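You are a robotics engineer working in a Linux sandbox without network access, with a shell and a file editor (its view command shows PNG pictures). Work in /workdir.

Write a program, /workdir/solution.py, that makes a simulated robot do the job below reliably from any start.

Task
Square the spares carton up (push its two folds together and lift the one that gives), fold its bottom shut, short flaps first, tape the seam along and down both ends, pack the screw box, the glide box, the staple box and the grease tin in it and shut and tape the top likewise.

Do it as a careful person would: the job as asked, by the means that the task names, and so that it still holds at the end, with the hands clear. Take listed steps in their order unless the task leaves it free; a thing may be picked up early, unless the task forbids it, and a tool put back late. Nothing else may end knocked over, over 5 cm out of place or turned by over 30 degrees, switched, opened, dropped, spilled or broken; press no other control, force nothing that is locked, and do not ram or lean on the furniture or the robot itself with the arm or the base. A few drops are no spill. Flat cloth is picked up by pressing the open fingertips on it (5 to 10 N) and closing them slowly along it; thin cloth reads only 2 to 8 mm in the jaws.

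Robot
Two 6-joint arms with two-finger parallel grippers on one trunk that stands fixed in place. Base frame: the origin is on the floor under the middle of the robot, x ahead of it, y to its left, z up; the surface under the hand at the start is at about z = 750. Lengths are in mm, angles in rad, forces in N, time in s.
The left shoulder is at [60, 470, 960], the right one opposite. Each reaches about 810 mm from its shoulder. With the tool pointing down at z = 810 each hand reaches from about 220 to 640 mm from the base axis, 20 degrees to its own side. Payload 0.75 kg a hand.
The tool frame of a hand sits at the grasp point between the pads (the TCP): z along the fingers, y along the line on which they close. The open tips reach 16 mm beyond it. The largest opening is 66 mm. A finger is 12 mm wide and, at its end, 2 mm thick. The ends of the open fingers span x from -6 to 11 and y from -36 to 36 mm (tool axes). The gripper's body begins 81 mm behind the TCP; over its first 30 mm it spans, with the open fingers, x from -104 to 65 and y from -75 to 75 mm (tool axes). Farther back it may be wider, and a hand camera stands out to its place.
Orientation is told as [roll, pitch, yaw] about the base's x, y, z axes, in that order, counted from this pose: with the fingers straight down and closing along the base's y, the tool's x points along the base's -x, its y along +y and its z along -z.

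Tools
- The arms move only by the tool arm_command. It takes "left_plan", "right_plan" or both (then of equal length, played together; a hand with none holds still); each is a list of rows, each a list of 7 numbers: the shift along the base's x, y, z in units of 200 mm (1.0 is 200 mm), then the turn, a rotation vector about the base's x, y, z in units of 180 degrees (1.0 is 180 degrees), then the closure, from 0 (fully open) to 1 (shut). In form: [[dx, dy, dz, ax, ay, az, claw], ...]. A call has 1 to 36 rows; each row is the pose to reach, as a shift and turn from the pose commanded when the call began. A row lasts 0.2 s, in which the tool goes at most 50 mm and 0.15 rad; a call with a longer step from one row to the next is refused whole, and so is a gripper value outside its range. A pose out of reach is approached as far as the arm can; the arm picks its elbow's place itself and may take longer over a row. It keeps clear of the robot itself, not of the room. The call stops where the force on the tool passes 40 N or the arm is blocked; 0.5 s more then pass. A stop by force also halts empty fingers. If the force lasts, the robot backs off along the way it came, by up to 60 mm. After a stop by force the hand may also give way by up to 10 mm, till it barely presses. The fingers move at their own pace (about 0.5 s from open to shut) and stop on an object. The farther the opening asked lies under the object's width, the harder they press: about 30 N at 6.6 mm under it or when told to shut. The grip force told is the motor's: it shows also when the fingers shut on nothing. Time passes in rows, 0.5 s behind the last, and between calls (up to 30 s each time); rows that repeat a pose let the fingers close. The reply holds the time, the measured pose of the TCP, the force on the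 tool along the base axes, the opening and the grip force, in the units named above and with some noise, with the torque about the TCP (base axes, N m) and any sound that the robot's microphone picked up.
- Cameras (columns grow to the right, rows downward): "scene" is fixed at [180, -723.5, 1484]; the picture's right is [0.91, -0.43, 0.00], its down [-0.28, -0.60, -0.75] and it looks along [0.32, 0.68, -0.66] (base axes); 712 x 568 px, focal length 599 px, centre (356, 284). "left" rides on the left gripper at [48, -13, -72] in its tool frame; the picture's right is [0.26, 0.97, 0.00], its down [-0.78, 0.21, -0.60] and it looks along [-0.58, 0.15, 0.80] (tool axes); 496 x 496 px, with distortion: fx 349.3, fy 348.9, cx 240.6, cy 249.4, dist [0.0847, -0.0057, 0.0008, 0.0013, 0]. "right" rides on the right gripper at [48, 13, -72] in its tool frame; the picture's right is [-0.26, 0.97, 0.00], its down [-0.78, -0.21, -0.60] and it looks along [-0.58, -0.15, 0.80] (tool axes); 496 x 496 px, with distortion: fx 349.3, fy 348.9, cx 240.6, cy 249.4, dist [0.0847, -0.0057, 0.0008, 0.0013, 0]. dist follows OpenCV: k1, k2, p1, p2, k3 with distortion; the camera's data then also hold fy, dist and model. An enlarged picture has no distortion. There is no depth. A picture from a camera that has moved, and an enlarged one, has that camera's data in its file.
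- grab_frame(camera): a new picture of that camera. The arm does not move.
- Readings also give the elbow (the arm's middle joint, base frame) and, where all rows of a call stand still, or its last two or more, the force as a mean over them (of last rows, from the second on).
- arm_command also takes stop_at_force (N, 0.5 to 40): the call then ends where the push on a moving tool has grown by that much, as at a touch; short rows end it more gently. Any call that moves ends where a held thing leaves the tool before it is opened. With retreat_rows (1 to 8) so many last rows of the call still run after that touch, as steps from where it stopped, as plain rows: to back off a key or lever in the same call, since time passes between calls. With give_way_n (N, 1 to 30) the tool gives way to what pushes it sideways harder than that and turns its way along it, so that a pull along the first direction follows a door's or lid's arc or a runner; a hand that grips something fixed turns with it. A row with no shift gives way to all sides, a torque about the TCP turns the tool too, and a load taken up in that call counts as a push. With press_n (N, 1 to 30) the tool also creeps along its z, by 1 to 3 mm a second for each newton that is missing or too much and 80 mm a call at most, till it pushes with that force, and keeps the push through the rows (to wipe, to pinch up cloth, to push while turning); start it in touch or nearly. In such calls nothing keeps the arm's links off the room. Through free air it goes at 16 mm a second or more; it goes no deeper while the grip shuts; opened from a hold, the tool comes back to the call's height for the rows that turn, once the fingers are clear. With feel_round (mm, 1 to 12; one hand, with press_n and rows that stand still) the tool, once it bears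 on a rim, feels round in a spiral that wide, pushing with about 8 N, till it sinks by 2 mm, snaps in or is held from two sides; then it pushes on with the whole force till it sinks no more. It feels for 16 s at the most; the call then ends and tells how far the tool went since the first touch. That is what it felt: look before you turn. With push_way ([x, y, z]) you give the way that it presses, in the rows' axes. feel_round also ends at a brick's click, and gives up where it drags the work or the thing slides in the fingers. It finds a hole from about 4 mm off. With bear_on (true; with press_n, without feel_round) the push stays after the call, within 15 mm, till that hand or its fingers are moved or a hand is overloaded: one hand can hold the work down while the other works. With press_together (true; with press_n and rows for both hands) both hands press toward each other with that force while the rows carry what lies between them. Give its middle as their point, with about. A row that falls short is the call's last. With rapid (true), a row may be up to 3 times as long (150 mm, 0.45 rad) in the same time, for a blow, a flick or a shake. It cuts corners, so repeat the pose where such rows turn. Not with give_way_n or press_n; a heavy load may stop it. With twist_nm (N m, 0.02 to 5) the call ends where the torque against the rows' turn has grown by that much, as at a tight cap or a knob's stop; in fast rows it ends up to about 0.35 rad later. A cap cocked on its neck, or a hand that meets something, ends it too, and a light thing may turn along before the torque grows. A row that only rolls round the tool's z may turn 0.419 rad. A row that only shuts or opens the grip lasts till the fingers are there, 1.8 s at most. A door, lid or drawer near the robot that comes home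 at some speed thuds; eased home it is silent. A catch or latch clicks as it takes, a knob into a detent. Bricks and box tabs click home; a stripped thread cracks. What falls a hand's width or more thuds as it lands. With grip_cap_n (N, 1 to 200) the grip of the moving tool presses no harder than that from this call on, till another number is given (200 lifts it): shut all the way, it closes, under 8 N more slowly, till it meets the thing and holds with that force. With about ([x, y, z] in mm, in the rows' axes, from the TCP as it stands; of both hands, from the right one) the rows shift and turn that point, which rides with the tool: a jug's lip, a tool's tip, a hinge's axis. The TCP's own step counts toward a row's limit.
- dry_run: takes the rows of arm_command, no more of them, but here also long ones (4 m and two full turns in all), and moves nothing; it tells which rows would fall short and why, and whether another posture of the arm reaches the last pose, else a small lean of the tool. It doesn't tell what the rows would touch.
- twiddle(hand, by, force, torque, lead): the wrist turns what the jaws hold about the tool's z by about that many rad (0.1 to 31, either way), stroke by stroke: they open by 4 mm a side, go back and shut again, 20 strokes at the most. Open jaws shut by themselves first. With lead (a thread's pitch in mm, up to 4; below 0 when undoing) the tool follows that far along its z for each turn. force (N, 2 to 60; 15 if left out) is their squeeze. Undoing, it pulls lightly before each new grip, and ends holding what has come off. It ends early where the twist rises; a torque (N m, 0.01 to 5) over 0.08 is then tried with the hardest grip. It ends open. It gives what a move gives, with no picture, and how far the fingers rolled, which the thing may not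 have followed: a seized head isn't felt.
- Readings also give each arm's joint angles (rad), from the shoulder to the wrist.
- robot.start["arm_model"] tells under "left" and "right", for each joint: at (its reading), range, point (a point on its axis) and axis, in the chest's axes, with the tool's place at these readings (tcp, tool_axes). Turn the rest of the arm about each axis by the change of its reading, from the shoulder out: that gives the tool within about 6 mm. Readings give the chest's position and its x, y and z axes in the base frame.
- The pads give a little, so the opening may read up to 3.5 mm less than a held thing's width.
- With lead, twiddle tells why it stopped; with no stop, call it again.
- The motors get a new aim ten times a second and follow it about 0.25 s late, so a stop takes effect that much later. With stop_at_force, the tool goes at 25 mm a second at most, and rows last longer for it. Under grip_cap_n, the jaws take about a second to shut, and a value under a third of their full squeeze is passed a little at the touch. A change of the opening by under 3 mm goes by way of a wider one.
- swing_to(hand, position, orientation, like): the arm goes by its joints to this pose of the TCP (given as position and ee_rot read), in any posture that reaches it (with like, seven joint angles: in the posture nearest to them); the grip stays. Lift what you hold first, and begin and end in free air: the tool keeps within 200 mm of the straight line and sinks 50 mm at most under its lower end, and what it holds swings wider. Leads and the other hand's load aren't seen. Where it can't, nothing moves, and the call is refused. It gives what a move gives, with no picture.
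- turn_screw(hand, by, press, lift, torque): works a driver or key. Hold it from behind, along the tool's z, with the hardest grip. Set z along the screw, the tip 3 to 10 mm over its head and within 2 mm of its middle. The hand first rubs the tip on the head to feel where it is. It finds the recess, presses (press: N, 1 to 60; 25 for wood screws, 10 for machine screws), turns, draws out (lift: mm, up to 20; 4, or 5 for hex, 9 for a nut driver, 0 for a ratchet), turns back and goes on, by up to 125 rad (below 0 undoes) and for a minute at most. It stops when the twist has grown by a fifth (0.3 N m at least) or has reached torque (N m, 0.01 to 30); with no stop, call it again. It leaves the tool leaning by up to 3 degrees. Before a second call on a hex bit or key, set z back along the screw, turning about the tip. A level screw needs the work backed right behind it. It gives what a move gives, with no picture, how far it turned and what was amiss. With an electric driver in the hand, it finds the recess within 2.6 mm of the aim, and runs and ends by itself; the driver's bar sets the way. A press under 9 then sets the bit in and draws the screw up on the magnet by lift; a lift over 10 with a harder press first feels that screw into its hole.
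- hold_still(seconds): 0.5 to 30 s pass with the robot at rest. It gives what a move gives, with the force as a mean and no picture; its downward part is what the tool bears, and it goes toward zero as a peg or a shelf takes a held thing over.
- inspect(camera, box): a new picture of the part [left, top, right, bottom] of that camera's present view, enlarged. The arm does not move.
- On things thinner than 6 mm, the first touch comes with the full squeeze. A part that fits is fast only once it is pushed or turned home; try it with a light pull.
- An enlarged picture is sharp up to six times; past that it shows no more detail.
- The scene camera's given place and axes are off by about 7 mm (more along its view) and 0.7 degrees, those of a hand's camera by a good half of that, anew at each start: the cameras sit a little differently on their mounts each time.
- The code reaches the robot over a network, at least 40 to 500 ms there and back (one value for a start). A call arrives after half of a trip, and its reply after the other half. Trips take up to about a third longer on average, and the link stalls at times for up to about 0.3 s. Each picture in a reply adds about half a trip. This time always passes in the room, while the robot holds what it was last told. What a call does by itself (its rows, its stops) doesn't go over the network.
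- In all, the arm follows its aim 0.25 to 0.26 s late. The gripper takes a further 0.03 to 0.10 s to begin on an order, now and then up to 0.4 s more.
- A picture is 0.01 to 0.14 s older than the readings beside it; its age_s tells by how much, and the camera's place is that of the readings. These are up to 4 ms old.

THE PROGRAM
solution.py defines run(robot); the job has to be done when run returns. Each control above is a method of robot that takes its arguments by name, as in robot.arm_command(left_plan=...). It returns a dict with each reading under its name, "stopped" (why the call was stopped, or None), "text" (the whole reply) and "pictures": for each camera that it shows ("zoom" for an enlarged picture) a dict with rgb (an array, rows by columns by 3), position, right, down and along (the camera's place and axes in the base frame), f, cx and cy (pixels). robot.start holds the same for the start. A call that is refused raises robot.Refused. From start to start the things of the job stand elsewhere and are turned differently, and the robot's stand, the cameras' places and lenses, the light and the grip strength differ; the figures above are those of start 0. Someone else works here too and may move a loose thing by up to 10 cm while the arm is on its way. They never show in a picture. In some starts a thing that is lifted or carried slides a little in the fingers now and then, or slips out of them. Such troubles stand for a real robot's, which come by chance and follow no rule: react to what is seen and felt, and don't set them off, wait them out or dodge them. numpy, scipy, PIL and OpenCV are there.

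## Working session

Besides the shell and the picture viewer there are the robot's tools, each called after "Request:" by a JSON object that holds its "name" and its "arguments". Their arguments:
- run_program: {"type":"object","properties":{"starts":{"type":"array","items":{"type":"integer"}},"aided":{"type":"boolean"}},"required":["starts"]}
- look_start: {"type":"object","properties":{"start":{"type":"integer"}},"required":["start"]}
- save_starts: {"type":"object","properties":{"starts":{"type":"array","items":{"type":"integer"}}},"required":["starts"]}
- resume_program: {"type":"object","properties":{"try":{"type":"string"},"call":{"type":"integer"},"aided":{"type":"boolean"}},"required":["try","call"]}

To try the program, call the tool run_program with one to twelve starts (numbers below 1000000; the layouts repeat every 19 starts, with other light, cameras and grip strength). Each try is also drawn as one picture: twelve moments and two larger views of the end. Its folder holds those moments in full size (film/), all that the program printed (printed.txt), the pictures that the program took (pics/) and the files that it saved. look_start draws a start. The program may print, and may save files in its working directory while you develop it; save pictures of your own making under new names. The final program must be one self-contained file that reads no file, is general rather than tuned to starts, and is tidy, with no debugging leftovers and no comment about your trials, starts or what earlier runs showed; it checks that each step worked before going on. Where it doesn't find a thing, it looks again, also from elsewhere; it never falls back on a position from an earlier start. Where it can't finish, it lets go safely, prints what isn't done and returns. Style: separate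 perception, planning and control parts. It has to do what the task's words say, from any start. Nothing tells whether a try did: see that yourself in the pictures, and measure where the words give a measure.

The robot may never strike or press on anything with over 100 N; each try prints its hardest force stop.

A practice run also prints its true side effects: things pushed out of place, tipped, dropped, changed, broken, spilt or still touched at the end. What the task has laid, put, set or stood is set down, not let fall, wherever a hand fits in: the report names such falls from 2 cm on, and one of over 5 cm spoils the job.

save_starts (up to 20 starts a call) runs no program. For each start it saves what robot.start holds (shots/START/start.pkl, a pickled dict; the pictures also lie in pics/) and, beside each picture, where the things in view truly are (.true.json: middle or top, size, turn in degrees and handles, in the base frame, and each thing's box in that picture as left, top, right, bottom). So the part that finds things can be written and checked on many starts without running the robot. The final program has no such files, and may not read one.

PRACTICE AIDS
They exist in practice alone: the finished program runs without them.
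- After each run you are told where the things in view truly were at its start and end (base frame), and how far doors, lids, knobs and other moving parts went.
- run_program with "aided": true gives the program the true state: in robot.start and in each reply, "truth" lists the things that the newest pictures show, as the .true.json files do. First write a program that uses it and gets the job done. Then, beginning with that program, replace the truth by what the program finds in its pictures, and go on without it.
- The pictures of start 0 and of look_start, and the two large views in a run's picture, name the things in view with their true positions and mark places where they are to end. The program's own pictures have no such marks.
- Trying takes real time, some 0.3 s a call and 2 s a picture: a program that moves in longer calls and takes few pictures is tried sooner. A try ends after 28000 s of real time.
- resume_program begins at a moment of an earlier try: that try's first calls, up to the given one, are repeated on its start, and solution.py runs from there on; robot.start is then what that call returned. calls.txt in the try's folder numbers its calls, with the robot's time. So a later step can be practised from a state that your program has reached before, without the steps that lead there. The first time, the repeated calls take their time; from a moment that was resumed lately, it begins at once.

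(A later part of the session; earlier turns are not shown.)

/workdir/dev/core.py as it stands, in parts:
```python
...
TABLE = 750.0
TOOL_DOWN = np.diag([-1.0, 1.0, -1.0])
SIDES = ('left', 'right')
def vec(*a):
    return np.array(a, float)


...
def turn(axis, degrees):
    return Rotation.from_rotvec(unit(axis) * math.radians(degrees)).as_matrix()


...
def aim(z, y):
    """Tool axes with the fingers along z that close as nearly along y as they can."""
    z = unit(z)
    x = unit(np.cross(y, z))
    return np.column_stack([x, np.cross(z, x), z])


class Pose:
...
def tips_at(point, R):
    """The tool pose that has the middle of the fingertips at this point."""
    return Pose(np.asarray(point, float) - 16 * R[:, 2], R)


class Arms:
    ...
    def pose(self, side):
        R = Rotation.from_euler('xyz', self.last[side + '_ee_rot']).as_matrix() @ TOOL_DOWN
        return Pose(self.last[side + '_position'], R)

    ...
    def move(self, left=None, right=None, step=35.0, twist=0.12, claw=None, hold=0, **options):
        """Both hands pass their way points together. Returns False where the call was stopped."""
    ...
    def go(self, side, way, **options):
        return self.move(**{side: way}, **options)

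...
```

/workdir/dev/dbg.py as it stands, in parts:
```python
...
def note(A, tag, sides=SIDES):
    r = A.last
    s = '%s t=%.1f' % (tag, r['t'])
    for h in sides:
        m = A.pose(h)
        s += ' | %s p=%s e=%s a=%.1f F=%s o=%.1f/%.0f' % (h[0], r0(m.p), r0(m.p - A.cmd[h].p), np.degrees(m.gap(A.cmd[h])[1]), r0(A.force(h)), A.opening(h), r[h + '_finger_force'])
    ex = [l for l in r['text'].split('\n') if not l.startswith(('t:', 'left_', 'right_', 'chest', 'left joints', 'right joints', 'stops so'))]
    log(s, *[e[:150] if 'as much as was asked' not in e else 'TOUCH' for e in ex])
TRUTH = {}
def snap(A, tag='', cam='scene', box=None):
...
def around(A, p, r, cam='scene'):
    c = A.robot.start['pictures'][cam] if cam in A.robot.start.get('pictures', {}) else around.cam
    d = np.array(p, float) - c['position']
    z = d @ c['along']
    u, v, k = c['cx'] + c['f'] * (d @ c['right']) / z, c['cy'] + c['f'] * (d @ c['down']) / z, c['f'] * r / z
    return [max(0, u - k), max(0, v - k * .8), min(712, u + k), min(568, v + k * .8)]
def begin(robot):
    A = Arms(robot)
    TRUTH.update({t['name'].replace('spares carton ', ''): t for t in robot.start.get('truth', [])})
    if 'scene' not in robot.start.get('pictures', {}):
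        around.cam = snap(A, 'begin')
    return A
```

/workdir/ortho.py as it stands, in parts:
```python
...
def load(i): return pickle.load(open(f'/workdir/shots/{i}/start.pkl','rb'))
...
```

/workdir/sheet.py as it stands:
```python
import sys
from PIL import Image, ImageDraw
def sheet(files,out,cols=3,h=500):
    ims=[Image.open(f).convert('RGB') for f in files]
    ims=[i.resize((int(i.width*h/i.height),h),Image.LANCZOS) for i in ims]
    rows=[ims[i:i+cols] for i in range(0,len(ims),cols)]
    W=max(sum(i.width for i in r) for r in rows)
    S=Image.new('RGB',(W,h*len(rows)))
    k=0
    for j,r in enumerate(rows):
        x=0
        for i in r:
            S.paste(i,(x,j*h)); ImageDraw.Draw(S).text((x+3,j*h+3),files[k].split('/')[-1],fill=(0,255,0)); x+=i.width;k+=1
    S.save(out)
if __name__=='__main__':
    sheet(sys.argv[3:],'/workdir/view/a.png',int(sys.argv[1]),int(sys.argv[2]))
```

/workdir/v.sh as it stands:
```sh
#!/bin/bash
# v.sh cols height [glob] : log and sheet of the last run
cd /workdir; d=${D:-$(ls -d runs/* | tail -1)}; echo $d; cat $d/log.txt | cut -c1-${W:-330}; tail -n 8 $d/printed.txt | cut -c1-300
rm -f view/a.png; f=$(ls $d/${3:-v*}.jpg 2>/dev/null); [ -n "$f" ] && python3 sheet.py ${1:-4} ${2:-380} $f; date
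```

```bash
cd /workdir; cat > dev/kin.py <<'E'


SHOULDER = {'left': vec(60, 470, 960), 'right': vec(60, -470, 960)}
UPPER_ARM, FOREARM, HAND = math.hypot(59.5, 300), 300.0, 199.7
JOINT_RANGE = np.array([[-3.05, 3.05], [-1.815, 1.22], [-9, 9], [0.035, 3.1], [-3.05, 3.05], [-1.83, 2.2], [-3.05, 3.05]])


def stretch(side, pose):
    return np.linalg.norm(pose.p - HAND * pose.R[:, 2] - SHOULDER[side])


def posture(side, pose, flipped=False):
    """The joint angles that give this pose with the elbow up, or None where it is out of reach."""
    w = pose.p - HAND * pose.R[:, 2] - SHOULDER[side]
    d = np.linalg.norm(w)
    if d >= UPPER_ARM + FOREARM:
        return None
    bearing, rise = math.atan2(w[1], w[0]), math.asin(w[2] / d)
    upper = rise + math.acos((UPPER_ARM ** 2 + d * d - FOREARM ** 2) / (2 * UPPER_ARM * d))
    fore = math.acos((FOREARM ** 2 + d * d - UPPER_ARM ** 2) / (2 * FOREARM * d)) - rise
    lean = math.atan2(300, 59.5) - upper
    link = Rotation.from_euler('ZY', [bearing, fore]).as_matrix()
    W = link.T @ np.column_stack([pose.R[:, 2], pose.R[:, 1], -pose.R[:, 0]])
    s = -1 if flipped else 1
    roll, pitch = math.atan2(s * W[1, 0], -s * W[2, 0]), s * math.acos(np.clip(W[0, 0], -1, 1))
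    spin = math.atan2(s * W[0, 1], s * W[0, 2])
    m = -1 if side == 'left' else 1
    return vec(m * bearing, lean, 0, fore - lean + math.pi / 2, m * roll, pitch, m * spin)


def leeway(q):
    """How far the nearest joint is from its stop, in rad."""
    return -9.0 if q is None else float(np.min(np.minimum(q - JOINT_RANGE[:, 0], JOINT_RANGE[:, 1] - q)))
E
cat > b.sh <<'E'
#!/bin/bash
cd /workdir; cat dev/core.py dev/kin.py dev/dbg.py "$@" > solution.py; python3 -m py_compile solution.py
E
cat > off.py <<'E'
import numpy as np
exec(open('/workdir/dev/core.py').read()); exec(open('/workdir/dev/kin.py').read())
np.set_printoptions(precision=2,suppress=True,linewidth=200)
E
python3 - <<'E'
from off import *
import pickle
s=pickle.load(open('shots/17/start.pkl','rb'))
for h in SIDES:
    R = Rotation.from_euler('xyz', s[h + '_ee_rot']).as_matrix() @ TOOL_DOWN
    print(posture(h,Pose(s[h+'_position'],R)), s[h+'_joint angles'])
G = vec(409, -530, 779)
for P in (Pose(G + vec(0, 0, 300), TOOL_DOWN @ turn(Y, 25)),Pose(G + vec(90, 0, 330), TOOL_DOWN @ turn(Y, 25)),Pose(G + vec(130, 10, 130), TOOL_DOWN @ turn(Y, 10)),Pose(G + vec(60, 150, 110), turn(X, -35) @ turn(Z, -90) @ TOOL_DOWN)):
    print(P.R[:,2],stretch('right',P),posture('right',P))
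E
```

```text
[0.87 0.11 0.   1.43 0.   1.62 0.87] [0.874, 0.106, 0.0, 1.428, 0.003, 1.623, 0.871]
[ 1.06  0.28  0.    1.14 -0.    1.74  1.05] [1.056, 0.279, 0.0, 1.14, 0.0, 1.738, 1.052]
[-0.42  0.   -0.91] 530.4966007072461 [-0.14  0.28  0.    1.2  -0.07  2.09 -0.16]
[-0.42  0.   -0.91] 621.6409408193347 None
[-0.17  0.   -0.98] 536.267872718957 [-0.1   0.62  0.    1.16 -0.02  1.53 -0.09]
[ 0.   -0.57 -0.82] 466.5735166084269 [ 0.46  0.49  0.    1.58 -0.55  1.4   2.22]
```

```bash
cd /workdir; sed -i 's/G + vec(90, 0, 330), TOOL_DOWN @ turn(Y, 25)/G + vec(-30, 0, 270), TOOL_DOWN @ turn(Y, 25)/' dev/e3.py; ./b.sh dev/e3.py
```

```text
(no output)
```

Request:
{"name": "run_program", "arguments": {"starts": [17], "aided": true}}

```text
start 17: the program ran to its end; ended at 11 s after 11 calls; force stops 0; side effects: none; picture: runs/015_start17/film.png
truly, at the start (base frame, mm): spares carton middle [379.0, -100.0, 752.0], turned -90.0 degrees; screw box middle [328.0, 226.0, 771.0], turned -90.0 degrees; spares carton inside top [337.0, -100.0, 828.0], turned -90.0 degrees; glide box middle [432.0, 134.0, 781.0], turned -90.0 degrees; staple box middle [330.0, 134.0, 768.0], turned -90.0 degrees; grease tin middle [432.0, 226.0, 774.0], turned -90.0 degrees; picking tray middle [380.0, 180.0, 757.0], turned -90.0 degrees; spares carton left bottom flap middle [297.0, -65.0, 758.0], turned to 0.0 degrees (shut 90.0, open 0.0); spares carton front bottom flap middle [293.0, -100.0, 752.0], turned to 0.0 degrees (shut 90.0, open 0.0); spares carton left wall middle [379.0, -65.0, 758.0], turned to 2.0 degrees (shut 90.0, open 0.0); spares carton back bottom flap middle [293.0, -250.0, 761.0], turned to 0.0 degrees (shut 90.0, open 0.0);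 spares carton back wall middle [379.0, -250.0, 761.0], turned to 178.0 degrees (shut 90.0, open 0.0); spares carton left top flap middle [462.0, -65.0, 758.0], turned to 0.0 degrees (shut 90.0, open 0.0); spares carton right bottom flap middle [297.0, -285.0, 754.0], turned to -0.0 degrees (shut 90.0, open 0.0); spares carton front top flap middle [466.0, -100.0, 752.0], turned to 0.0 degrees (shut 90.0, open 0.0); screw middle [586.0, 24.0, 821.0], turned -90.0 degrees
truly, at the end (base frame, mm): spares carton middle [379.0, -100.0, 752.0], turned -90.0 degrees; screw box middle [328.0, 226.0, 771.0], turned -90.0 degrees; spares carton inside top [337.0, -100.0, 828.0], turned -90.0 degrees; glide box middle [432.0, 134.0, 781.0], turned -90.0 degrees; staple box middle [330.0, 134.0, 768.0], turned -90.0 degrees; grease tin middle [432.0, 226.0, 774.0], turned -90.0 degrees; spares carton back top flap middle [466.0, -250.0, 761.0], turned to 0.0 degrees (shut 90.0, open 0.0); red tape gun middle [409.0, -530.0, 779.0], turned 0.0 degrees; spares carton back wall middle [379.0, -250.0, 761.0], turned to 178.0 degrees (shut 90.0, open 0.0); spares carton right bottom flap middle [297.0, -285.0, 754.0], turned to -0.0 degrees (shut 90.0, open 0.0); spares carton back bottom flap middle [293.0, -250.0, 761.0], turned to 0.0 degrees (shut 90.0, open 0.0); carton leaflet middle [720.0, -210.0, 963.0], turned -90.0 degrees; spares carton front top flap middle [466.0, -100.0, 752.0], turned to 0.0 degrees (shut 90.0, open 0.0); picking tray middle [380.0, 180.0, 757.0], turned -90.0 degrees; spares carton left top flap middle [462.0, -65.0, 758.0], turned to 0.0 degrees (shut 90.0, open 0.0); spares carton left wall middle [379.0, -65.0, 758.0], turned to 2.0 degrees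 (shut 90.0, open 0.0)
truly, parts that move: spares carton left bottom flap turns from 90 (shut) to 0 (open) degrees: 0 at the start, 0 to 0 on the way, 0 at the end; spares carton front bottom flap turns from 90 (shut) to 0 (open) degrees: 0 at the start, 0 to 0 on the way, 0 at the end; spares carton left wall turns from 90 (shut) to 0 (open) degrees: 2 at the start, 2 to 2 on the way, 2 at the end; spares carton back bottom flap turns from 90 (shut) to 0 (open) degrees: 0 at the start, 0 to 0 on the way, 0 at the end; spares carton back wall turns from 90 (shut) to 0 (open) degrees: 178 at the start, 178 to 178 on the way, 178 at the end; spares carton left top flap turns from 90 (shut) to 0 (open) degrees: 0 at the start, 0 to 0 on the way, 0 at the end; spares carton right bottom flap turns from 90 (shut) to 0 (open) degrees: -0 at the start, -0 to -0 on the way, -0 at the end; spares carton front top flap turns from 90 (shut) to 0 (open) degrees: 0 at the start, 0 to 0 on the way, 0 at the end
```

```bash
cd /workdir; W=600 ./v.sh 4 450 | grep -v snap
```

```text
runs/015_start17
{'name': 'red tape gun', 'centre': [409.0, -530.0, 779.0], 'size': [307.0, 125.0, 58.0], 'yaw': 0.0, 'tilt': 0, 'foot_top_z': [750.0, 808.0], 'handles': [[316.0, -547.0, 779.0]]} [ 371.  -517.6 1125.6] [ 0.1613 -0.1511 -0.9753]
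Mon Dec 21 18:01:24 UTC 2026
```

View /workdir/view/a.png

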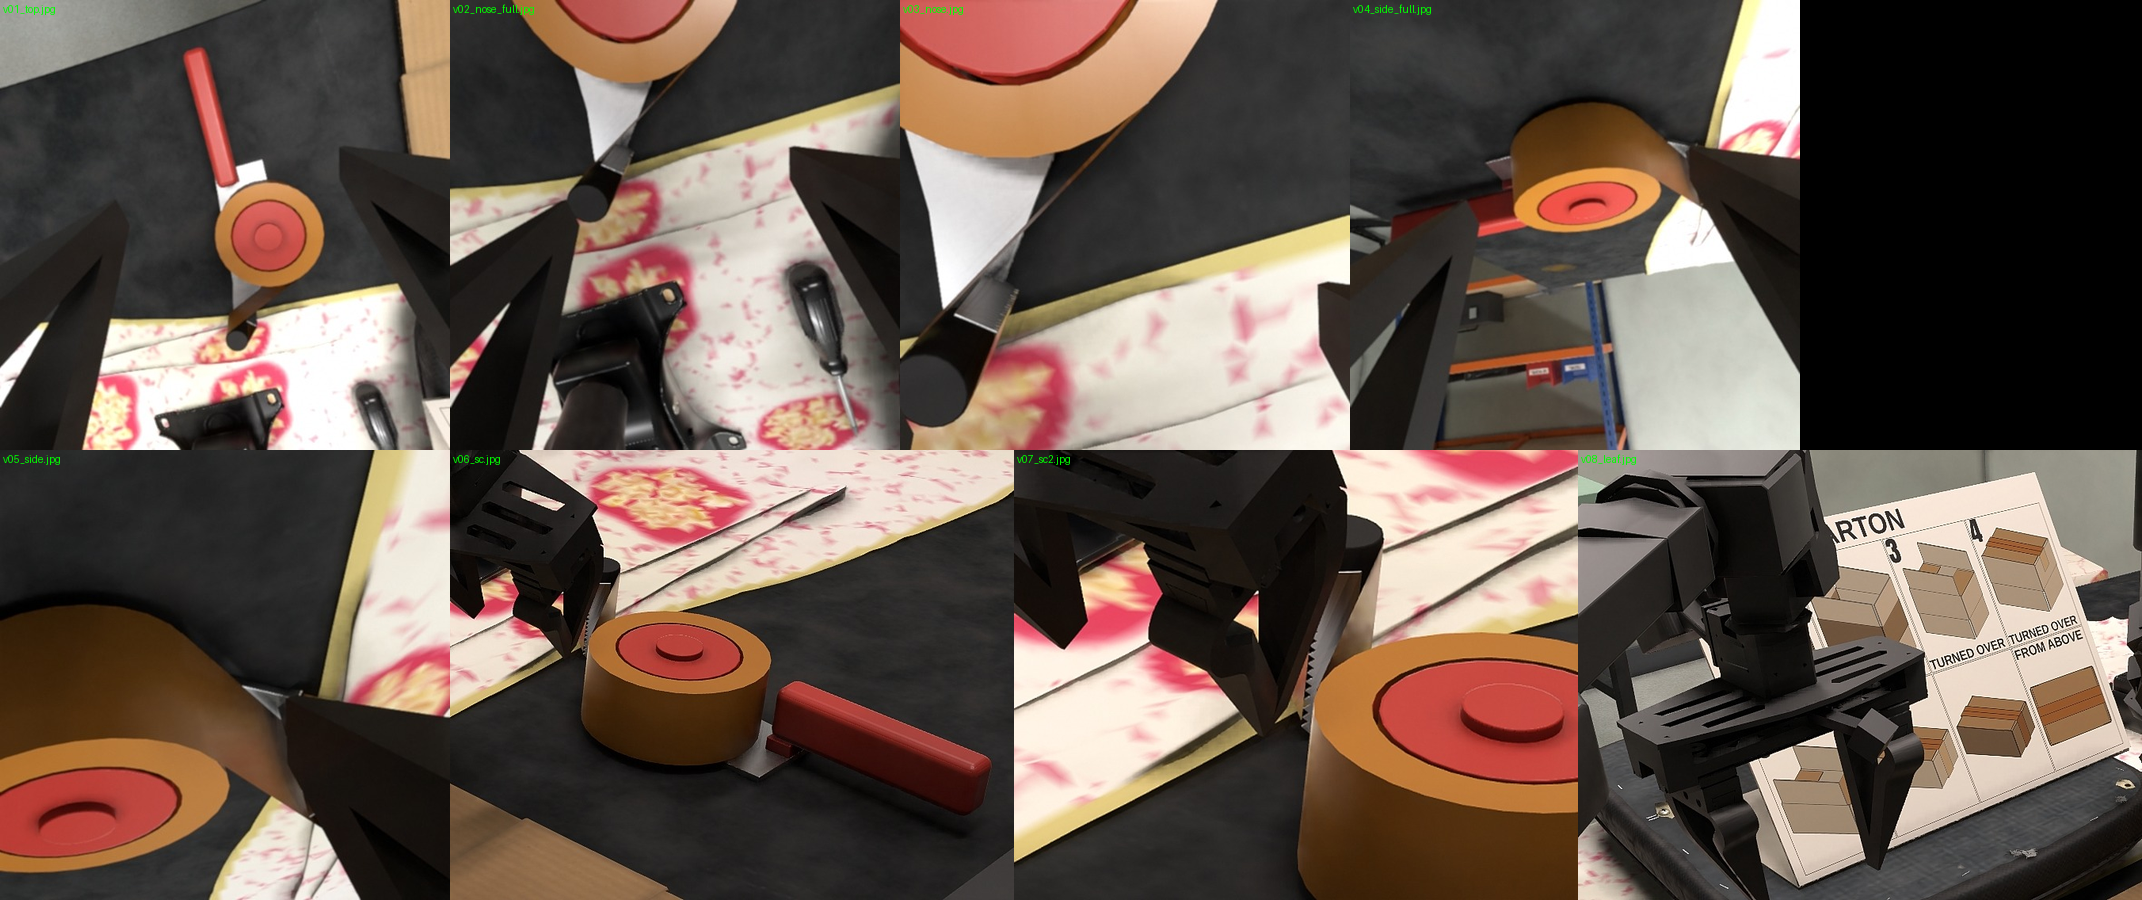

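```bash
cd /workdir; ls runs/015*/pics; cat runs/015*/pics/001_right.json | head -c 600; echo; cat ortho.py; python3 - <<'E'
import cv2,numpy as np
d='runs/015_start17/'
a=cv2.imread(d+'v03_nose.jpg')[270:496,0:200]; b=cv2.imread(d+'v07_sc2.jpg')[60:400,330:500]; c=cv2.imread(d+'v01_top.jpg')[280:400,220:320]
f=lambda x:cv2.resize((255*(x/255.)**.6).astype(np.uint8),None,fx=700/x.shape[0],fy=700/x.shape[0],interpolation=cv2.INTER_CUBIC)[:700]
cv2.imwrite('view/a.png',np.hstack([f(a),f(b),f(c)]))
E
```

```text
000_left.json
000_left.png
000_right.json
000_right.png
000_scene.json
000_scene.png
002_right.json
002_right.png
004_right.json
004_right.png
005_zoom.json
005_zoom.png
008_right.json
008_right.png
009_zoom.json
009_zoom.png
010_zoom.json
010_zoom.png
011_zoom.json
011_zoom.png
012_zoom.json
012_zoom.png

import pickle, numpy as np, cv2, sys
def load(i): return pickle.load(open(f'/workdir/shots/{i}/start.pkl','rb'))
def ray(c,u,v): return c['along']+c['right']*(u-c['cx'])/c['f']+c['down']*(v-c['cy'])/c['f']
def ortho(c,z,x=(100,750),y=(-750,550),s=1.5):
    b,a=np.meshgrid(np.arange(y[1],y[0],-s),np.arange(x[1],x[0],-s))
    P=np.dstack([a,b,a*0+z])-c['position']; d=P@c['along']
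    im=cv2.remap(c['rgb'],(c['cx']+c['f']*(P@c['right'])/d).astype('f4'),(c['cy']+c['f']*(P@c['down'])/d).astype('f4'),1)
    im=(255*(im/255.)**.6).astype('u1')
    for g in range(100,800,100):
        k=int((x[1]-g)/s); cv2.line(im,(0,k),(2000,k),(0,200,255),1); cv2.putText(im,str(g),(2,k-2),0,.4,(0,0,255))
    for g in range(-700,600,100):
        k=int((y[1]-g)/s); cv2.line(im,(k,0),(k,2000),(0,200,255),1); cv2.putText(im,str(g),(k+2,12),0,.4,(0,0,255))
    return im
if __name__=='__main__':
    A=[];B=[]
    for i,pts in {14:[(145,472),(700,227)],10:[(90,215),(430,535)],6:[(182,97),(150,562)],17:[(243,568),(648,250)],5:[(520,105),(455,420)]}.items():
        c=load(i)['pictures']['scene']
        for u,v in pts:
            d=ray(c,*u if 0 else (u,v)); A.append([d[2],-d[0]]/np.hypot(d[0],d[2])); B.append(A[-1]@c['position'][[0,2]])
    print(np.linalg.lstsq(np.array(A),np.array(B),rcond=None))
    cv2.imwrite('view/a.png',np.vstack([np.hstack([ortho(load(i)['pictures']['scene'],750) for i in r]) for r in ((14,4),(9,13))])[:,:,::-1])cat: 'runs/015*/pics/001_right.json': No such file or directory
```

View /workdir/view/a.png

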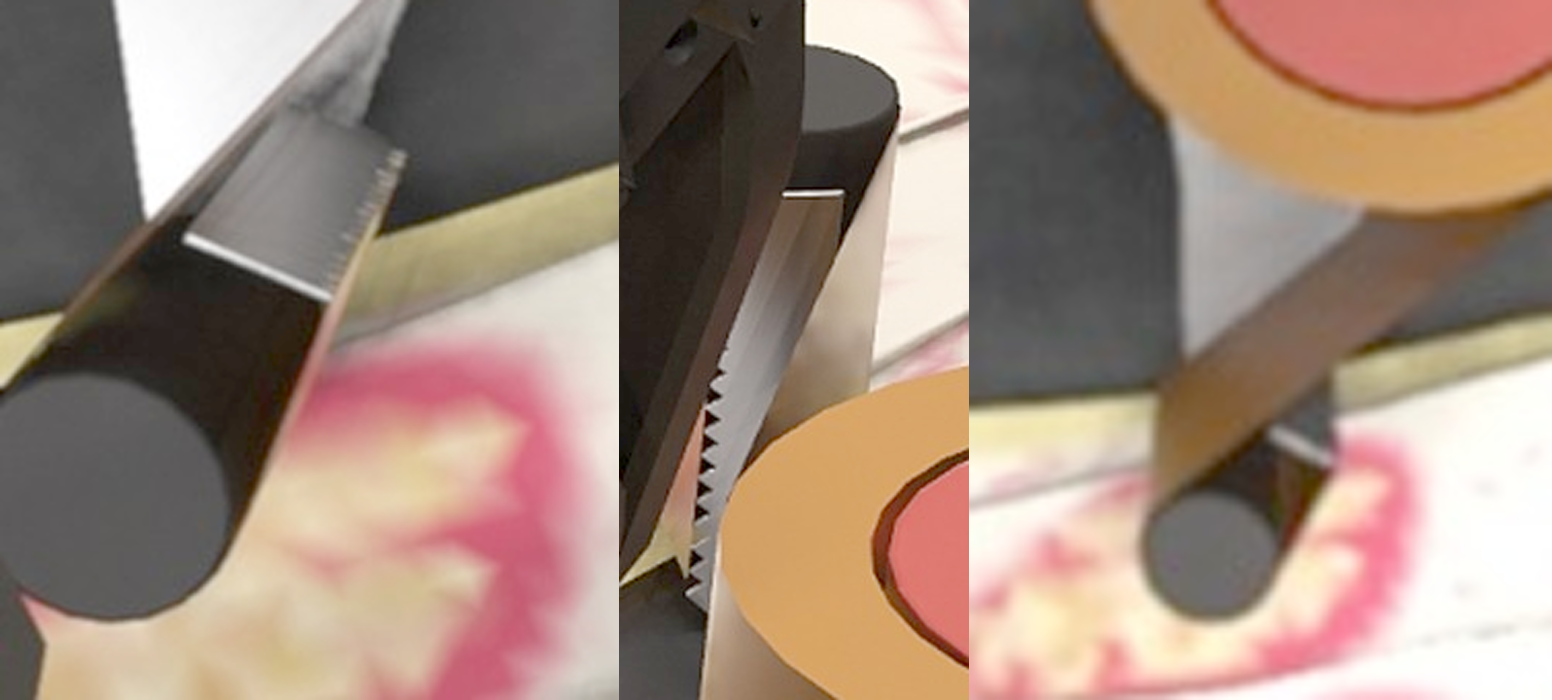

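```bash
cd /workdir; cat >> off.py <<'E'
import json
def loadpic(path):
    c=json.load(open(path+'.json')); c={k:(np.array(v) if isinstance(v,list) else v) for k,v in c.items()}
    c['rgb']=cv2.imread(path+'.png')[:,:,::-1]; return c
def proj(c,P):
    P=np.asarray(P,float)-c['position']; d=P@c['along']; x,y=(P@c['right'])/d,(P@c['down'])/d
    if c.get('dist') is not None:
        k1,k2,p1,p2,k3=c['dist']; r=x*x+y*y; g=1+k1*r+k2*r*r
        x,y=x*g+2*p1*x*y+p2*(r+2*x*x),y*g+p1*(r+2*y*y)+2*p2*x*y
    return c['cx']+c['f']*x,c['cy']+c.get('fy',c['f'])*y
def plan(c,z,x,y,s,grid=20,g=.7):
    # x to the right, y up
    a,b=np.meshgrid(np.arange(x[0],x[1],s),np.arange(y[1],y[0],-s))
    u,v=proj(c,np.dstack([a,b,a*0+z])); im=cv2.remap(c['rgb'],u.astype('f4'),v.astype('f4'),2)
    im=(255*(im/255.)**g).astype('u1'); o=im.copy()
    for k in range(int(x[0]//grid+1)*grid,int(x[1]),grid):
        j=int((k-x[0])/s); cv2.line(o,(j,0),(j,9999),(0,255,255)); cv2.putText(im,str(k),(j+2,12),0,.4,(0,255,0))
    for k in range(int(y[0]//grid+1)*grid,int(y[1]),grid):
        j=int((y[1]-k)/s); cv2.line(o,(0,j),(9999,j),(0,255,255)); cv2.putText(im,str(k),(2,j-2),0,.4,(0,255,0))
    return cv2.addWeighted(im,.75,o,.25,0)
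E
python3 - <<'E'
from off import *
c=loadpic('runs/015_start17/pics/002_right'); print({k:v for k,v in c.items() if k!='rgb'})
c2=loadpic('runs/015_start17/pics/004_right')
a=plan(c,805,(240,590),(-610,-450),.3)
cv2.imwrite('view/a.png',a[:,:,::-1])
E
```

```text
{'position': array([ 371. , -517.6, 1125.6]), 'right': array([ 0.23,  0.97, -0.11]), 'down': array([ 0.96, -0.2 ,  0.19]), 'along': array([ 0.16, -0.15, -0.98]), 'f': 349.3, 'cx': 240.6, 'cy': 249.4, 'fy': 348.9, 'dist': array([ 0.08, -0.01,  0.  ,  0.  ,  0.  ]), 'model': 'radial', 'age_s': 0.101}
```

View /workdir/view/a.png

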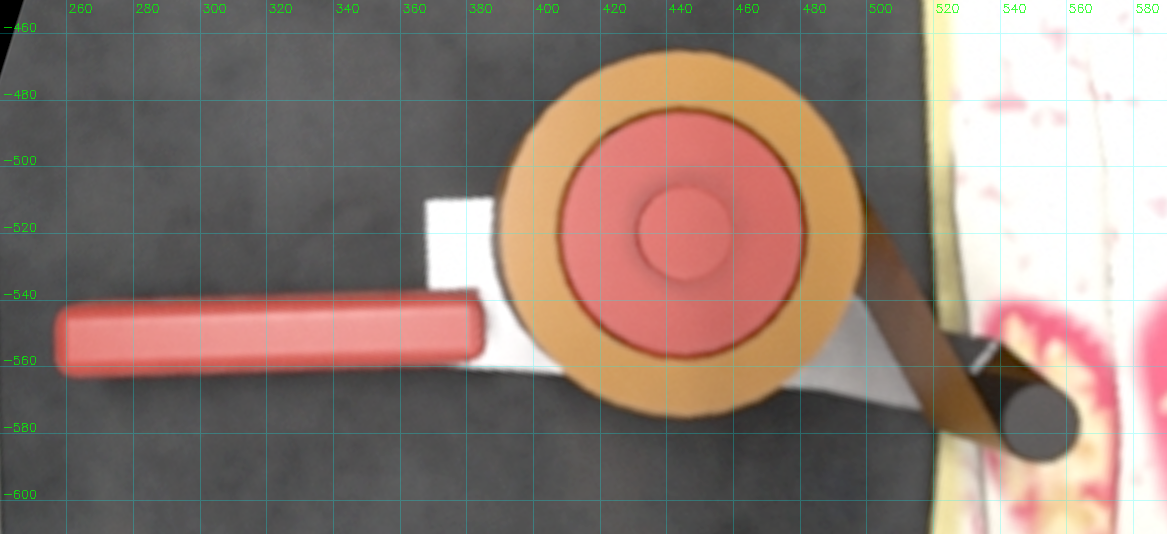

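```bash
cd /workdir
cat > dev/e2.py <<'E'
def frame():
    c = TRUTH['spares carton']
    return Pose([c['centre'][0], c['centre'][1], TABLE], turn(Z, c['yaw']))
def run(robot):
    A = begin(robot)
    C = frame()
    u, v = C.R[:, 0], C.R[:, 1]
    box = around(A, C @ vec(75, 0, 60), 270)
    L = lambda a, b, z, t=35: tips_at(C @ vec(a, b, z), turn(v, -t) @ aim(-Z, -v))
    def R(b, z, t=13, a=135):
        Q = turn(u, t) @ aim(-Z, v)
        return Pose(C @ vec(a, b, z) - Q @ vec(3, -33, 16), Q)
    A.move([L(0, 0, 150), L(0, 0, 40)], [R(-140, 150), R(-140, 25)], hold=1); note(A, 'over')
    A.move(L(0, 0, -8), R(-140, -8), step=8, hold=2); note(A, 'down')
    A.go('right', R(-110, -4), step=6, hold=2); note(A, 'push'); snap(A, 'push', 'right')
    for b, z in ((-110, 8), (-110, 16), (-106, 28), (-90, 38), (-65, 40)):
        A.go('right', R(b, z), step=4, hold=1); note(A, 'f%d' % z, ['right']); snap(A, 'f%d' % z, 'right')
    A.go('right', R(-52, 45, 0), hold=2, step=8); snap(A, 'up', box=box)
    A.go('right', R(-85, 45, 0), hold=4, step=8); snap(A, 'rel', box=box)
E
./b.sh dev/e2.py
```

```text
(no output)
```

Request:
{"name": "run_program", "arguments": {"starts": [16], "aided": true}}

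```text
start 16: the program ran to its end; ended at 30 s after 18 calls; force stops 0; side effects: carton left is still touched; picture: runs/016_start16/film.png
truly, at the start (base frame, mm): spares carton middle [421.0, -57.0, 752.0], turned -90.0 degrees; screw box middle [372.0, 225.0, 771.0], turned 2.0 degrees; spares carton inside top [379.0, -57.0, 828.0], turned -90.0 degrees; glide box middle [460.0, 333.0, 781.0], turned 2.0 degrees; staple box middle [464.0, 231.0, 768.0], turned 2.0 degrees; grease tin middle [368.0, 329.0, 774.0], turned 2.0 degrees; spares carton front bottom flap middle [335.0, -57.0, 752.0], turned to 0.0 degrees (shut 90.0, open 0.0); spares carton left bottom flap middle [338.0, -22.0, 758.0], turned to 0.0 degrees (shut 90.0, open 0.0); spares carton back bottom flap middle [335.0, -207.0, 761.0], turned to 0.0 degrees (shut 90.0, open 0.0); spares carton left wall middle [421.0, -22.0, 758.0], turned to 2.0 degrees (shut 90.0, open 0.0); spares carton back wall middle [421.0, -207.0, 761.0], turned to 178.0 degrees (shut 90.0, open 0.0); spares carton front top flap middle [507.0, -57.0, 752.0], turned to 0.0 degrees (shut 90.0, open 0.0); spares carton left top flap middle [503.0, -22.0, 758.0], turned to 0.0 degrees (shut 90.0, open 0.0); spares carton back top flap middle [508.0, -207.0, 761.0], turned to 0.0 degrees (shut 90.0, open 0.0); picking tray middle [416.0, 279.0, 757.0], turned 2.0 degrees; screw middle [636.0, 24.0, 821.0], turned -90.0 degrees
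truly, at the end (base frame, mm): spares carton middle [428.0, -67.0, 752.0], turned -89.0 degrees; screw box middle [372.0, 225.0, 771.0], turned 2.0 degrees; spares carton inside top [386.0, -68.0, 828.0], turned -89.0 degrees; glide box middle [460.0, 333.0, 781.0], turned 2.0 degrees; staple box middle [464.0, 231.0, 768.0], turned 2.0 degrees; grease tin middle [368.0, 329.0, 774.0], turned 2.0 degrees; spares carton left wall middle [427.0, -32.0, 758.0], turned to 2.0 degrees (shut 90.0, open 0.0); spares carton back bottom flap middle [346.0, -219.0, 761.0], turned to -1.1 degrees (shut 90.0, open 0.0); spares carton right bottom flap middle [350.0, -254.0, 754.0], turned to -0.0 degrees (shut 90.0, open 0.0); spares carton back wall middle [432.0, -217.0, 761.0], turned to 178.0 degrees (shut 90.0, open 0.0); spares carton left bottom flap middle [345.0, -34.0, 758.0], turned to 0.0 degrees (shut 90.0, open 0.0); spares carton front bottom flap middle [342.0, -69.0, 752.0], turned to 0.1 degrees (shut 90.0, open 0.0); spares carton left top flap middle [510.0, -30.0, 758.0], turned to 0.0 degrees (shut 90.0, open 0.0); spares carton front top flap middle [514.0, -65.0, 752.0], turned to -0.0 degrees (shut 90.0, open 0.0); spares carton back top flap middle [518.0, -215.0, 761.0], turned to 0.0 degrees (shut 90.0, open 0.0); screw middle [636.0, 24.0, 821.0], turned -90.0 degrees
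truly, parts that move: spares carton front bottom flap turns from 90 (shut) to 0 (open) degrees: 0 at the start, 0 to 0.1 on the way, 0.1 at the end; spares carton left bottom flap turns from 90 (shut) to 0 (open) degrees: 0 at the start, 0 to 0 on the way, 0 at the end; spares carton back bottom flap turns from 90 (shut) to 0 (open) degrees: 0 at the start, -2.2 to 0 on the way, -1.1 at the end; spares carton left wall turns from 90 (shut) to 0 (open) degrees: 2 at the start, 2 to 2 on the way, 2 at the end; spares carton back wall turns from 90 (shut) to 0 (open) degrees: 178 at the start, 178 to 178 on the way, 178 at the end; spares carton front top flap turns from 90 (shut) to 0 (open) degrees: 0 at the start, 0 to 0 on the way, -0 at the end; spares carton left top flap turns from 90 (shut) to 0 (open) degrees: 0 at the start, 0 to 0 on the way, 0 at the end; spares carton back top flap turns from 90 (shut) to 0 (open) degrees: 0 at the start, 0 to 0 on the way, 0 at the end
```

```bash
cd /workdir; ./v.sh 4 330
```

```text
runs/016_start16
over t=4.9 | l p=419,-47,803 e=-2,1,0 a=1.4 F=1,0,4 o=66.1/0 | r p=310,-196,806 e=0,-1,8 a=1.3 F=2,2,3 o=65.9/0
down t=7.4 | l p=424,-53,780 e=3,-5,25 a=1.4 F=-10,14,24 o=66.1/0 | r p=310,-195,774 e=0,0,9 a=1.3 F=0,1,8 o=65.8/0
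push t=10.0 | l p=424,-53,780 e=3,-5,25 a=1.6 F=-9,13,24 o=66.1/0 | r p=314,-191,773 e=-25,4,4 a=5.3 F=-25,-14,22 o=66.0/0
  snap 1 push bbf=0 btf=0 bw=178 fbf=0.1 ftf=0 lbf=0 ltf=0 lw=2 | ton 426,-66,752 y-89 t0 | gun 459,-530,779 y0 t0
f8 t=12.4 | r p=334,-200,777 e=-6,-5,-4 a=2.3 F=-1,0,-7 o=65.9/0
  snap 2 f8 bbf=-0.2 btf=0 bw=178 fbf=0.1 ftf=0 lbf=0 ltf=0 lw=2 | ton 428,-66,752 y-89 t0 | gun 459,-530,779 y0 t0
f16 t=14.7 | r p=333,-201,783 e=-6,-6,-6 a=2.6 F=0,0,-8 o=65.9/0
  snap 3 f16 bbf=-2.2 btf=0 bw=178 fbf=0.1 ftf=0 lbf=0 ltf=0 lw=2 | ton 428,-67,752 y-89 t0 | gun 459,-530,779 y0 t0
f28 t=17.3 | r p=338,-200,797 e=-6,-5,-4 a=2.5 F=0,0,-7 o=65.9/0
  snap 4 f28 bbf=-1.1 btf=0 bw=178 fbf=0.1 ftf=0 lbf=0 ltf=0 lw=2 | ton 428,-67,752 y-89 t0 | gun 459,-530,779 y0 t0
f38 t=20.2 | r p=354,-200,807 e=-6,-5,-4 a=2.3 F=-1,-1,-7 o=65.9/0
  snap 5 f38 bbf=-1.1 btf=0 bw=178 fbf=0.1 ftf=-0 lbf=0 ltf=0 lw=2 | ton 428,-67,752 y-89 t0 | gun 459,-530,779 y0 t0
f40 t=23.4 | r p=380,-197,816 e=-5,-2,3 a=1.5 F=-7,-6,1 o=65.9/0
  snap 6 f40 bbf=-1.1 btf=0 bw=178 fbf=0.1 ftf=-0 lbf=0 ltf=0 lw=2 | ton 428,-67,752 y-89 t0 | gun 459,-530,779 y0 t0
  snap 7 up bbf=-1.1 btf=0 bw=178 fbf=0.1 ftf=-0 lbf=0 ltf=0 lw=2 rbf=-0 | ton 428,-67,752 y-89 t0
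  snap 8 rel bbf=-1.1 btf=0 bw=178 fbf=0.1 ftf=-0 lbf=0 ltf=0 lw=2 rbf=-0 | ton 428,-67,752 y-89 t0
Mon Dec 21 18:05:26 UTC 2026
```

View /workdir/view/a.png

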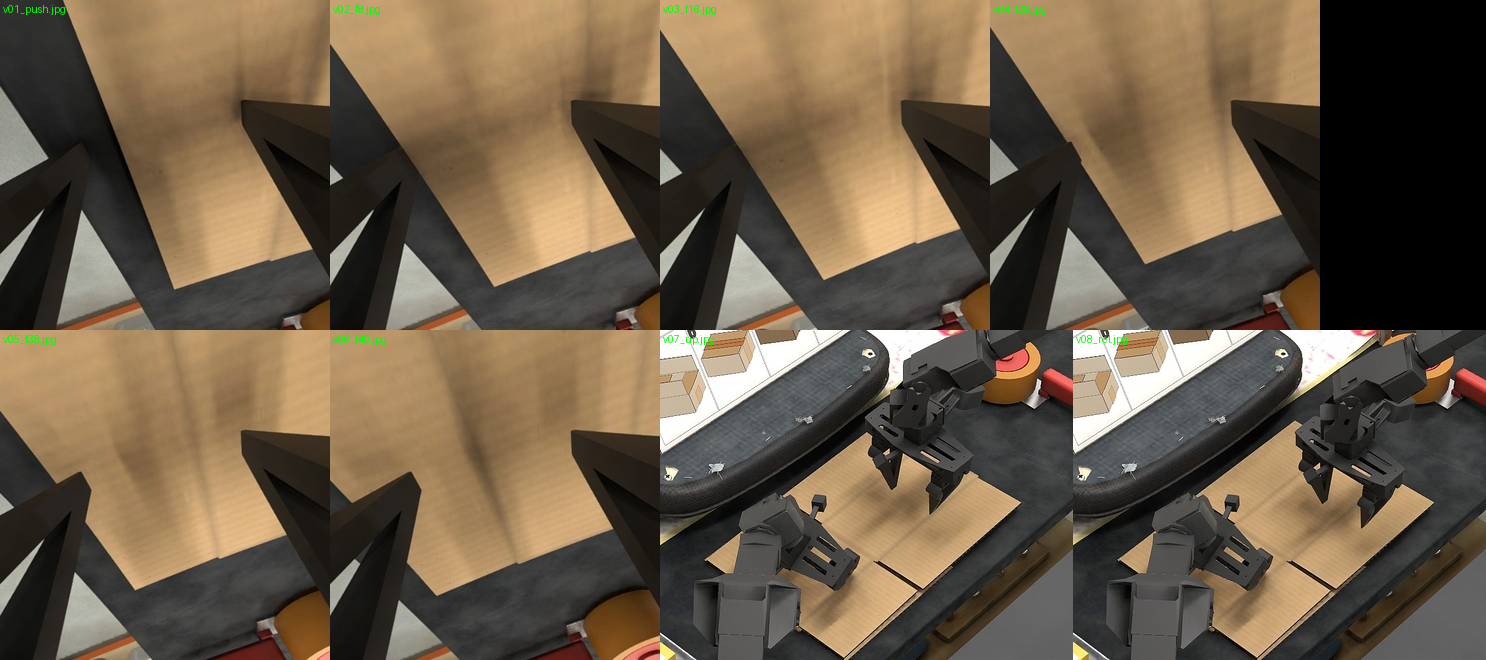

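```bash
cd /workdir; cat > dev/e2.py <<'E'
def frame():
    c = TRUTH['spares carton']
    return Pose([c['centre'][0], c['centre'][1], TABLE], turn(Z, c['yaw']))
def run(robot):
    A = begin(robot)
    C = frame()
    u, v = C.R[:, 0], C.R[:, 1]
    box = around(A, C @ vec(75, 0, 60), 270)
    L = lambda a, b, z, t=35: tips_at(C @ vec(a, b, z), turn(v, -t) @ aim(-Z, -v))
    def R(b, z, t=13, a=135):
        Q = turn(u, t) @ aim(-Z, v)
        return Pose(C @ vec(a, b, z) - Q @ vec(3, -33, 16), Q)
    A.move([L(0, 0, 150), L(0, 0, 40)], [R(-140, 150), R(-140, 25)], hold=1)
    A.move(L(0, 0, -8), step=8, hold=2); snap(A, 'hold', box=box); C = frame()
    A.go('right', R(-131, -8), step=8, hold=2); note(A, 'down')
    A.go('right', R(-105, -6), step=6, hold=1); note(A, 'push', ['right'])
    for b, z in ((-105, 4), (-105, 12), (-105, 20), (-103, 30), (-90, 38), (-65, 40)):
        A.go('right', R(b, z), step=4, hold=1); note(A, 'f%d' % z, ['right']); snap(A, 'f%d' % z, 'right')
    A.go('right', R(-47, 45, 0), hold=2, step=8); snap(A, 'up', box=box)
    A.go('right', R(-85, 45, 0), hold=4, step=8); snap(A, 'rel', box=box)
E
./b.sh dev/e2.py
```

```text
(no output)
```

Request:
{"name": "run_program", "arguments": {"starts": [16], "aided": true}}

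```text
start 16: the program ran to its end; ended at 35 s after 21 calls; force stops 1, the hardest at 41 N; side effects: carton left is still touched; picture: runs/017_start16/film.png
truly, at the start (base frame, mm): spares carton middle [421.0, -57.0, 752.0], turned -90.0 degrees; screw box middle [372.0, 225.0, 771.0], turned 2.0 degrees; spares carton inside top [379.0, -57.0, 828.0], turned -90.0 degrees; glide box middle [460.0, 333.0, 781.0], turned 2.0 degrees; staple box middle [464.0, 231.0, 768.0], turned 2.0 degrees; grease tin middle [368.0, 329.0, 774.0], turned 2.0 degrees; spares carton front bottom flap middle [335.0, -57.0, 752.0], turned to 0.0 degrees (shut 90.0, open 0.0); spares carton left bottom flap middle [338.0, -22.0, 758.0], turned to 0.0 degrees (shut 90.0, open 0.0); spares carton back bottom flap middle [335.0, -207.0, 761.0], turned to 0.0 degrees (shut 90.0, open 0.0); spares carton left wall middle [421.0, -22.0, 758.0], turned to 2.0 degrees (shut 90.0, open 0.0); spares carton back wall middle [421.0, -207.0, 761.0], turned to 178.0 degrees (shut 90.0, open 0.0); spares carton front top flap middle [507.0, -57.0, 752.0], turned to 0.0 degrees (shut 90.0, open 0.0); spares carton left top flap middle [503.0, -22.0, 758.0], turned to 0.0 degrees (shut 90.0, open 0.0); spares carton back top flap middle [508.0, -207.0, 761.0], turned to 0.0 degrees (shut 90.0, open 0.0); picking tray middle [416.0, 279.0, 757.0], turned 2.0 degrees; screw middle [636.0, 24.0, 821.0], turned -90.0 degrees
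truly, at the end (base frame, mm): spares carton middle [430.0, -61.0, 752.0], turned -84.0 degrees; screw box middle [372.0, 225.0, 771.0], turned 2.0 degrees; spares carton inside top [388.0, -65.0, 828.0], turned -84.0 degrees; glide box middle [460.0, 333.0, 781.0], turned 2.0 degrees; staple box middle [464.0, 231.0, 768.0], turned 2.0 degrees; grease tin middle [368.0, 329.0, 774.0], turned 2.0 degrees; spares carton left wall middle [427.0, -26.0, 758.0], turned to 2.0 degrees (shut 90.0, open 0.0); spares carton back bottom flap middle [358.0, -218.0, 762.0], turned to -1.3 degrees (shut 90.0, open 0.0); spares carton right bottom flap middle [366.0, -253.0, 754.0], turned to -0.0 degrees (shut 90.0, open 0.0); spares carton back wall middle [444.0, -210.0, 761.0], turned to 178.0 degrees (shut 90.0, open 0.0); spares carton left bottom flap middle [344.0, -34.0, 758.0], turned to 0.0 degrees (shut 90.0, open 0.0); spares carton front bottom flap middle [344.0, -69.0, 752.0], turned to 0.1 degrees (shut 90.0, open 0.0); spares carton left top flap middle [509.0, -18.0, 758.0], turned to 0.0 degrees (shut 90.0, open 0.0); spares carton front top flap middle [516.0, -53.0, 752.0], turned to 0.0 degrees (shut 90.0, open 0.0); spares carton back top flap middle [530.0, -202.0, 761.0], turned to 0.0 degrees (shut 90.0, open 0.0); screw middle [636.0, 24.0, 821.0], turned -90.0 degrees
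truly, parts that move: spares carton front bottom flap turns from 90 (shut) to 0 (open) degrees: 0 at the start, 0 to 0.1 on the way, 0.1 at the end; spares carton left bottom flap turns from 90 (shut) to 0 (open) degrees: 0 at the start, 0 to 0 on the way, 0 at the end; spares carton back bottom flap turns from 90 (shut) to 0 (open) degrees: 0 at the start, -1.5 to 0 on the way, -1.3 at the end; spares carton left wall turns from 90 (shut) to 0 (open) degrees: 2 at the start, 2 to 2 on the way, 2 at the end; spares carton back wall turns from 90 (shut) to 0 (open) degrees: 178 at the start, 178 to 178 on the way, 178 at the end; spares carton front top flap turns from 90 (shut) to 0 (open) degrees: 0 at the start, 0 to 0 on the way, 0 at the end; spares carton left top flap turns from 90 (shut) to 0 (open) degrees: 0 at the start, 0 to 0 on the way, 0 at the end; spares carton back top flap turns from 90 (shut) to 0 (open) degrees: 0 at the start, 0 to 0 on the way, 0 at the end
```

```bash
cd /workdir; ./v.sh 5 280
```

```text
runs/017_start16
  snap 1 hold bbf=0 btf=0 bw=178 fbf=0.1 ftf=0 lbf=0 ltf=0 lw=2 | ton 425,-64,752 y-90 t0
down t=10.3 | l p=424,-52,780 e=4,-4,25 a=1.6 F=-9,14,25 o=66.1/0 | r p=318,-202,774 e=-4,0,9 a=1.3 F=-5,-5,12 o=65.9/0
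push t=12.3 | r p=320,-199,773 e=0,0,0 a=0.0 F=1,4,7 o=65.9/0 stopped in row 6 (right hand): the force on the tool passed its limit at 41 N (the readings are from after the stop); the commanded pose is now the me
f4 t=15.0 | r p=345,-206,776 e=-4,-4,-1 a=0.3 F=-6,-5,4 o=65.9/0
  snap 2 f4 bbf=-0.5 btf=0 bw=178 fbf=0.1 ftf=0 lbf=0 ltf=0 lw=2 | ton 430,-61,752 y-85 t0
f12 t=17.3 | r p=345,-206,777 e=-4,-4,-8 a=1.0 F=-1,-1,-8 o=65.9/0
  snap 3 f12 bbf=-0.6 btf=0 bw=178 fbf=0.1 ftf=0 lbf=0 ltf=0 lw=2 | ton 430,-61,752 y-85 t0
f20 t=19.5 | r p=344,-206,784 e=-4,-4,-9 a=1.2 F=0,-2,-9 o=65.9/0
  snap 4 f20 bbf=-1.5 btf=0 bw=178 fbf=0.1 ftf=0 lbf=0 ltf=0 lw=2 | ton 430,-61,752 y-85 t0
f30 t=21.9 | r p=347,-206,795 e=-4,-3,-8 a=1.0 F=0,0,-7 o=65.9/0
  snap 5 f30 bbf=-1.3 btf=0 bw=178 fbf=0.1 ftf=0 lbf=0 ltf=0 lw=2 | ton 430,-61,752 y-85 t0
f38 t=24.6 | r p=360,-205,804 e=-4,-3,-7 a=0.9 F=-1,-1,-6 o=65.9/0
  snap 6 f38 bbf=-1.3 btf=0 bw=178 fbf=0.1 ftf=0 lbf=0 ltf=0 lw=2 | ton 430,-61,752 y-85 t0
f40 t=27.8 | r p=387,-203,812 e=-2,-1,-1 a=0.7 F=-8,-7,2 o=65.9/0
  snap 7 f40 bbf=-1.3 btf=0 bw=178 fbf=0.1 ftf=0 lbf=0 ltf=0 lw=2 | ton 430,-61,752 y-84 t0
  snap 8 up bbf=-1.3 btf=0 bw=178 fbf=0.1 ftf=0 lbf=0 ltf=0 lw=2 rbf=-0 | ton 430,-61,752 y-84 t0
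  snap 9 rel bbf=-1.3 btf=0 bw=178 fbf=0.1 ftf=0 lbf=0 ltf=0 lw=2 rbf=-0 | ton 430,-61,752 y-84 t0
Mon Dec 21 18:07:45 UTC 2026
```

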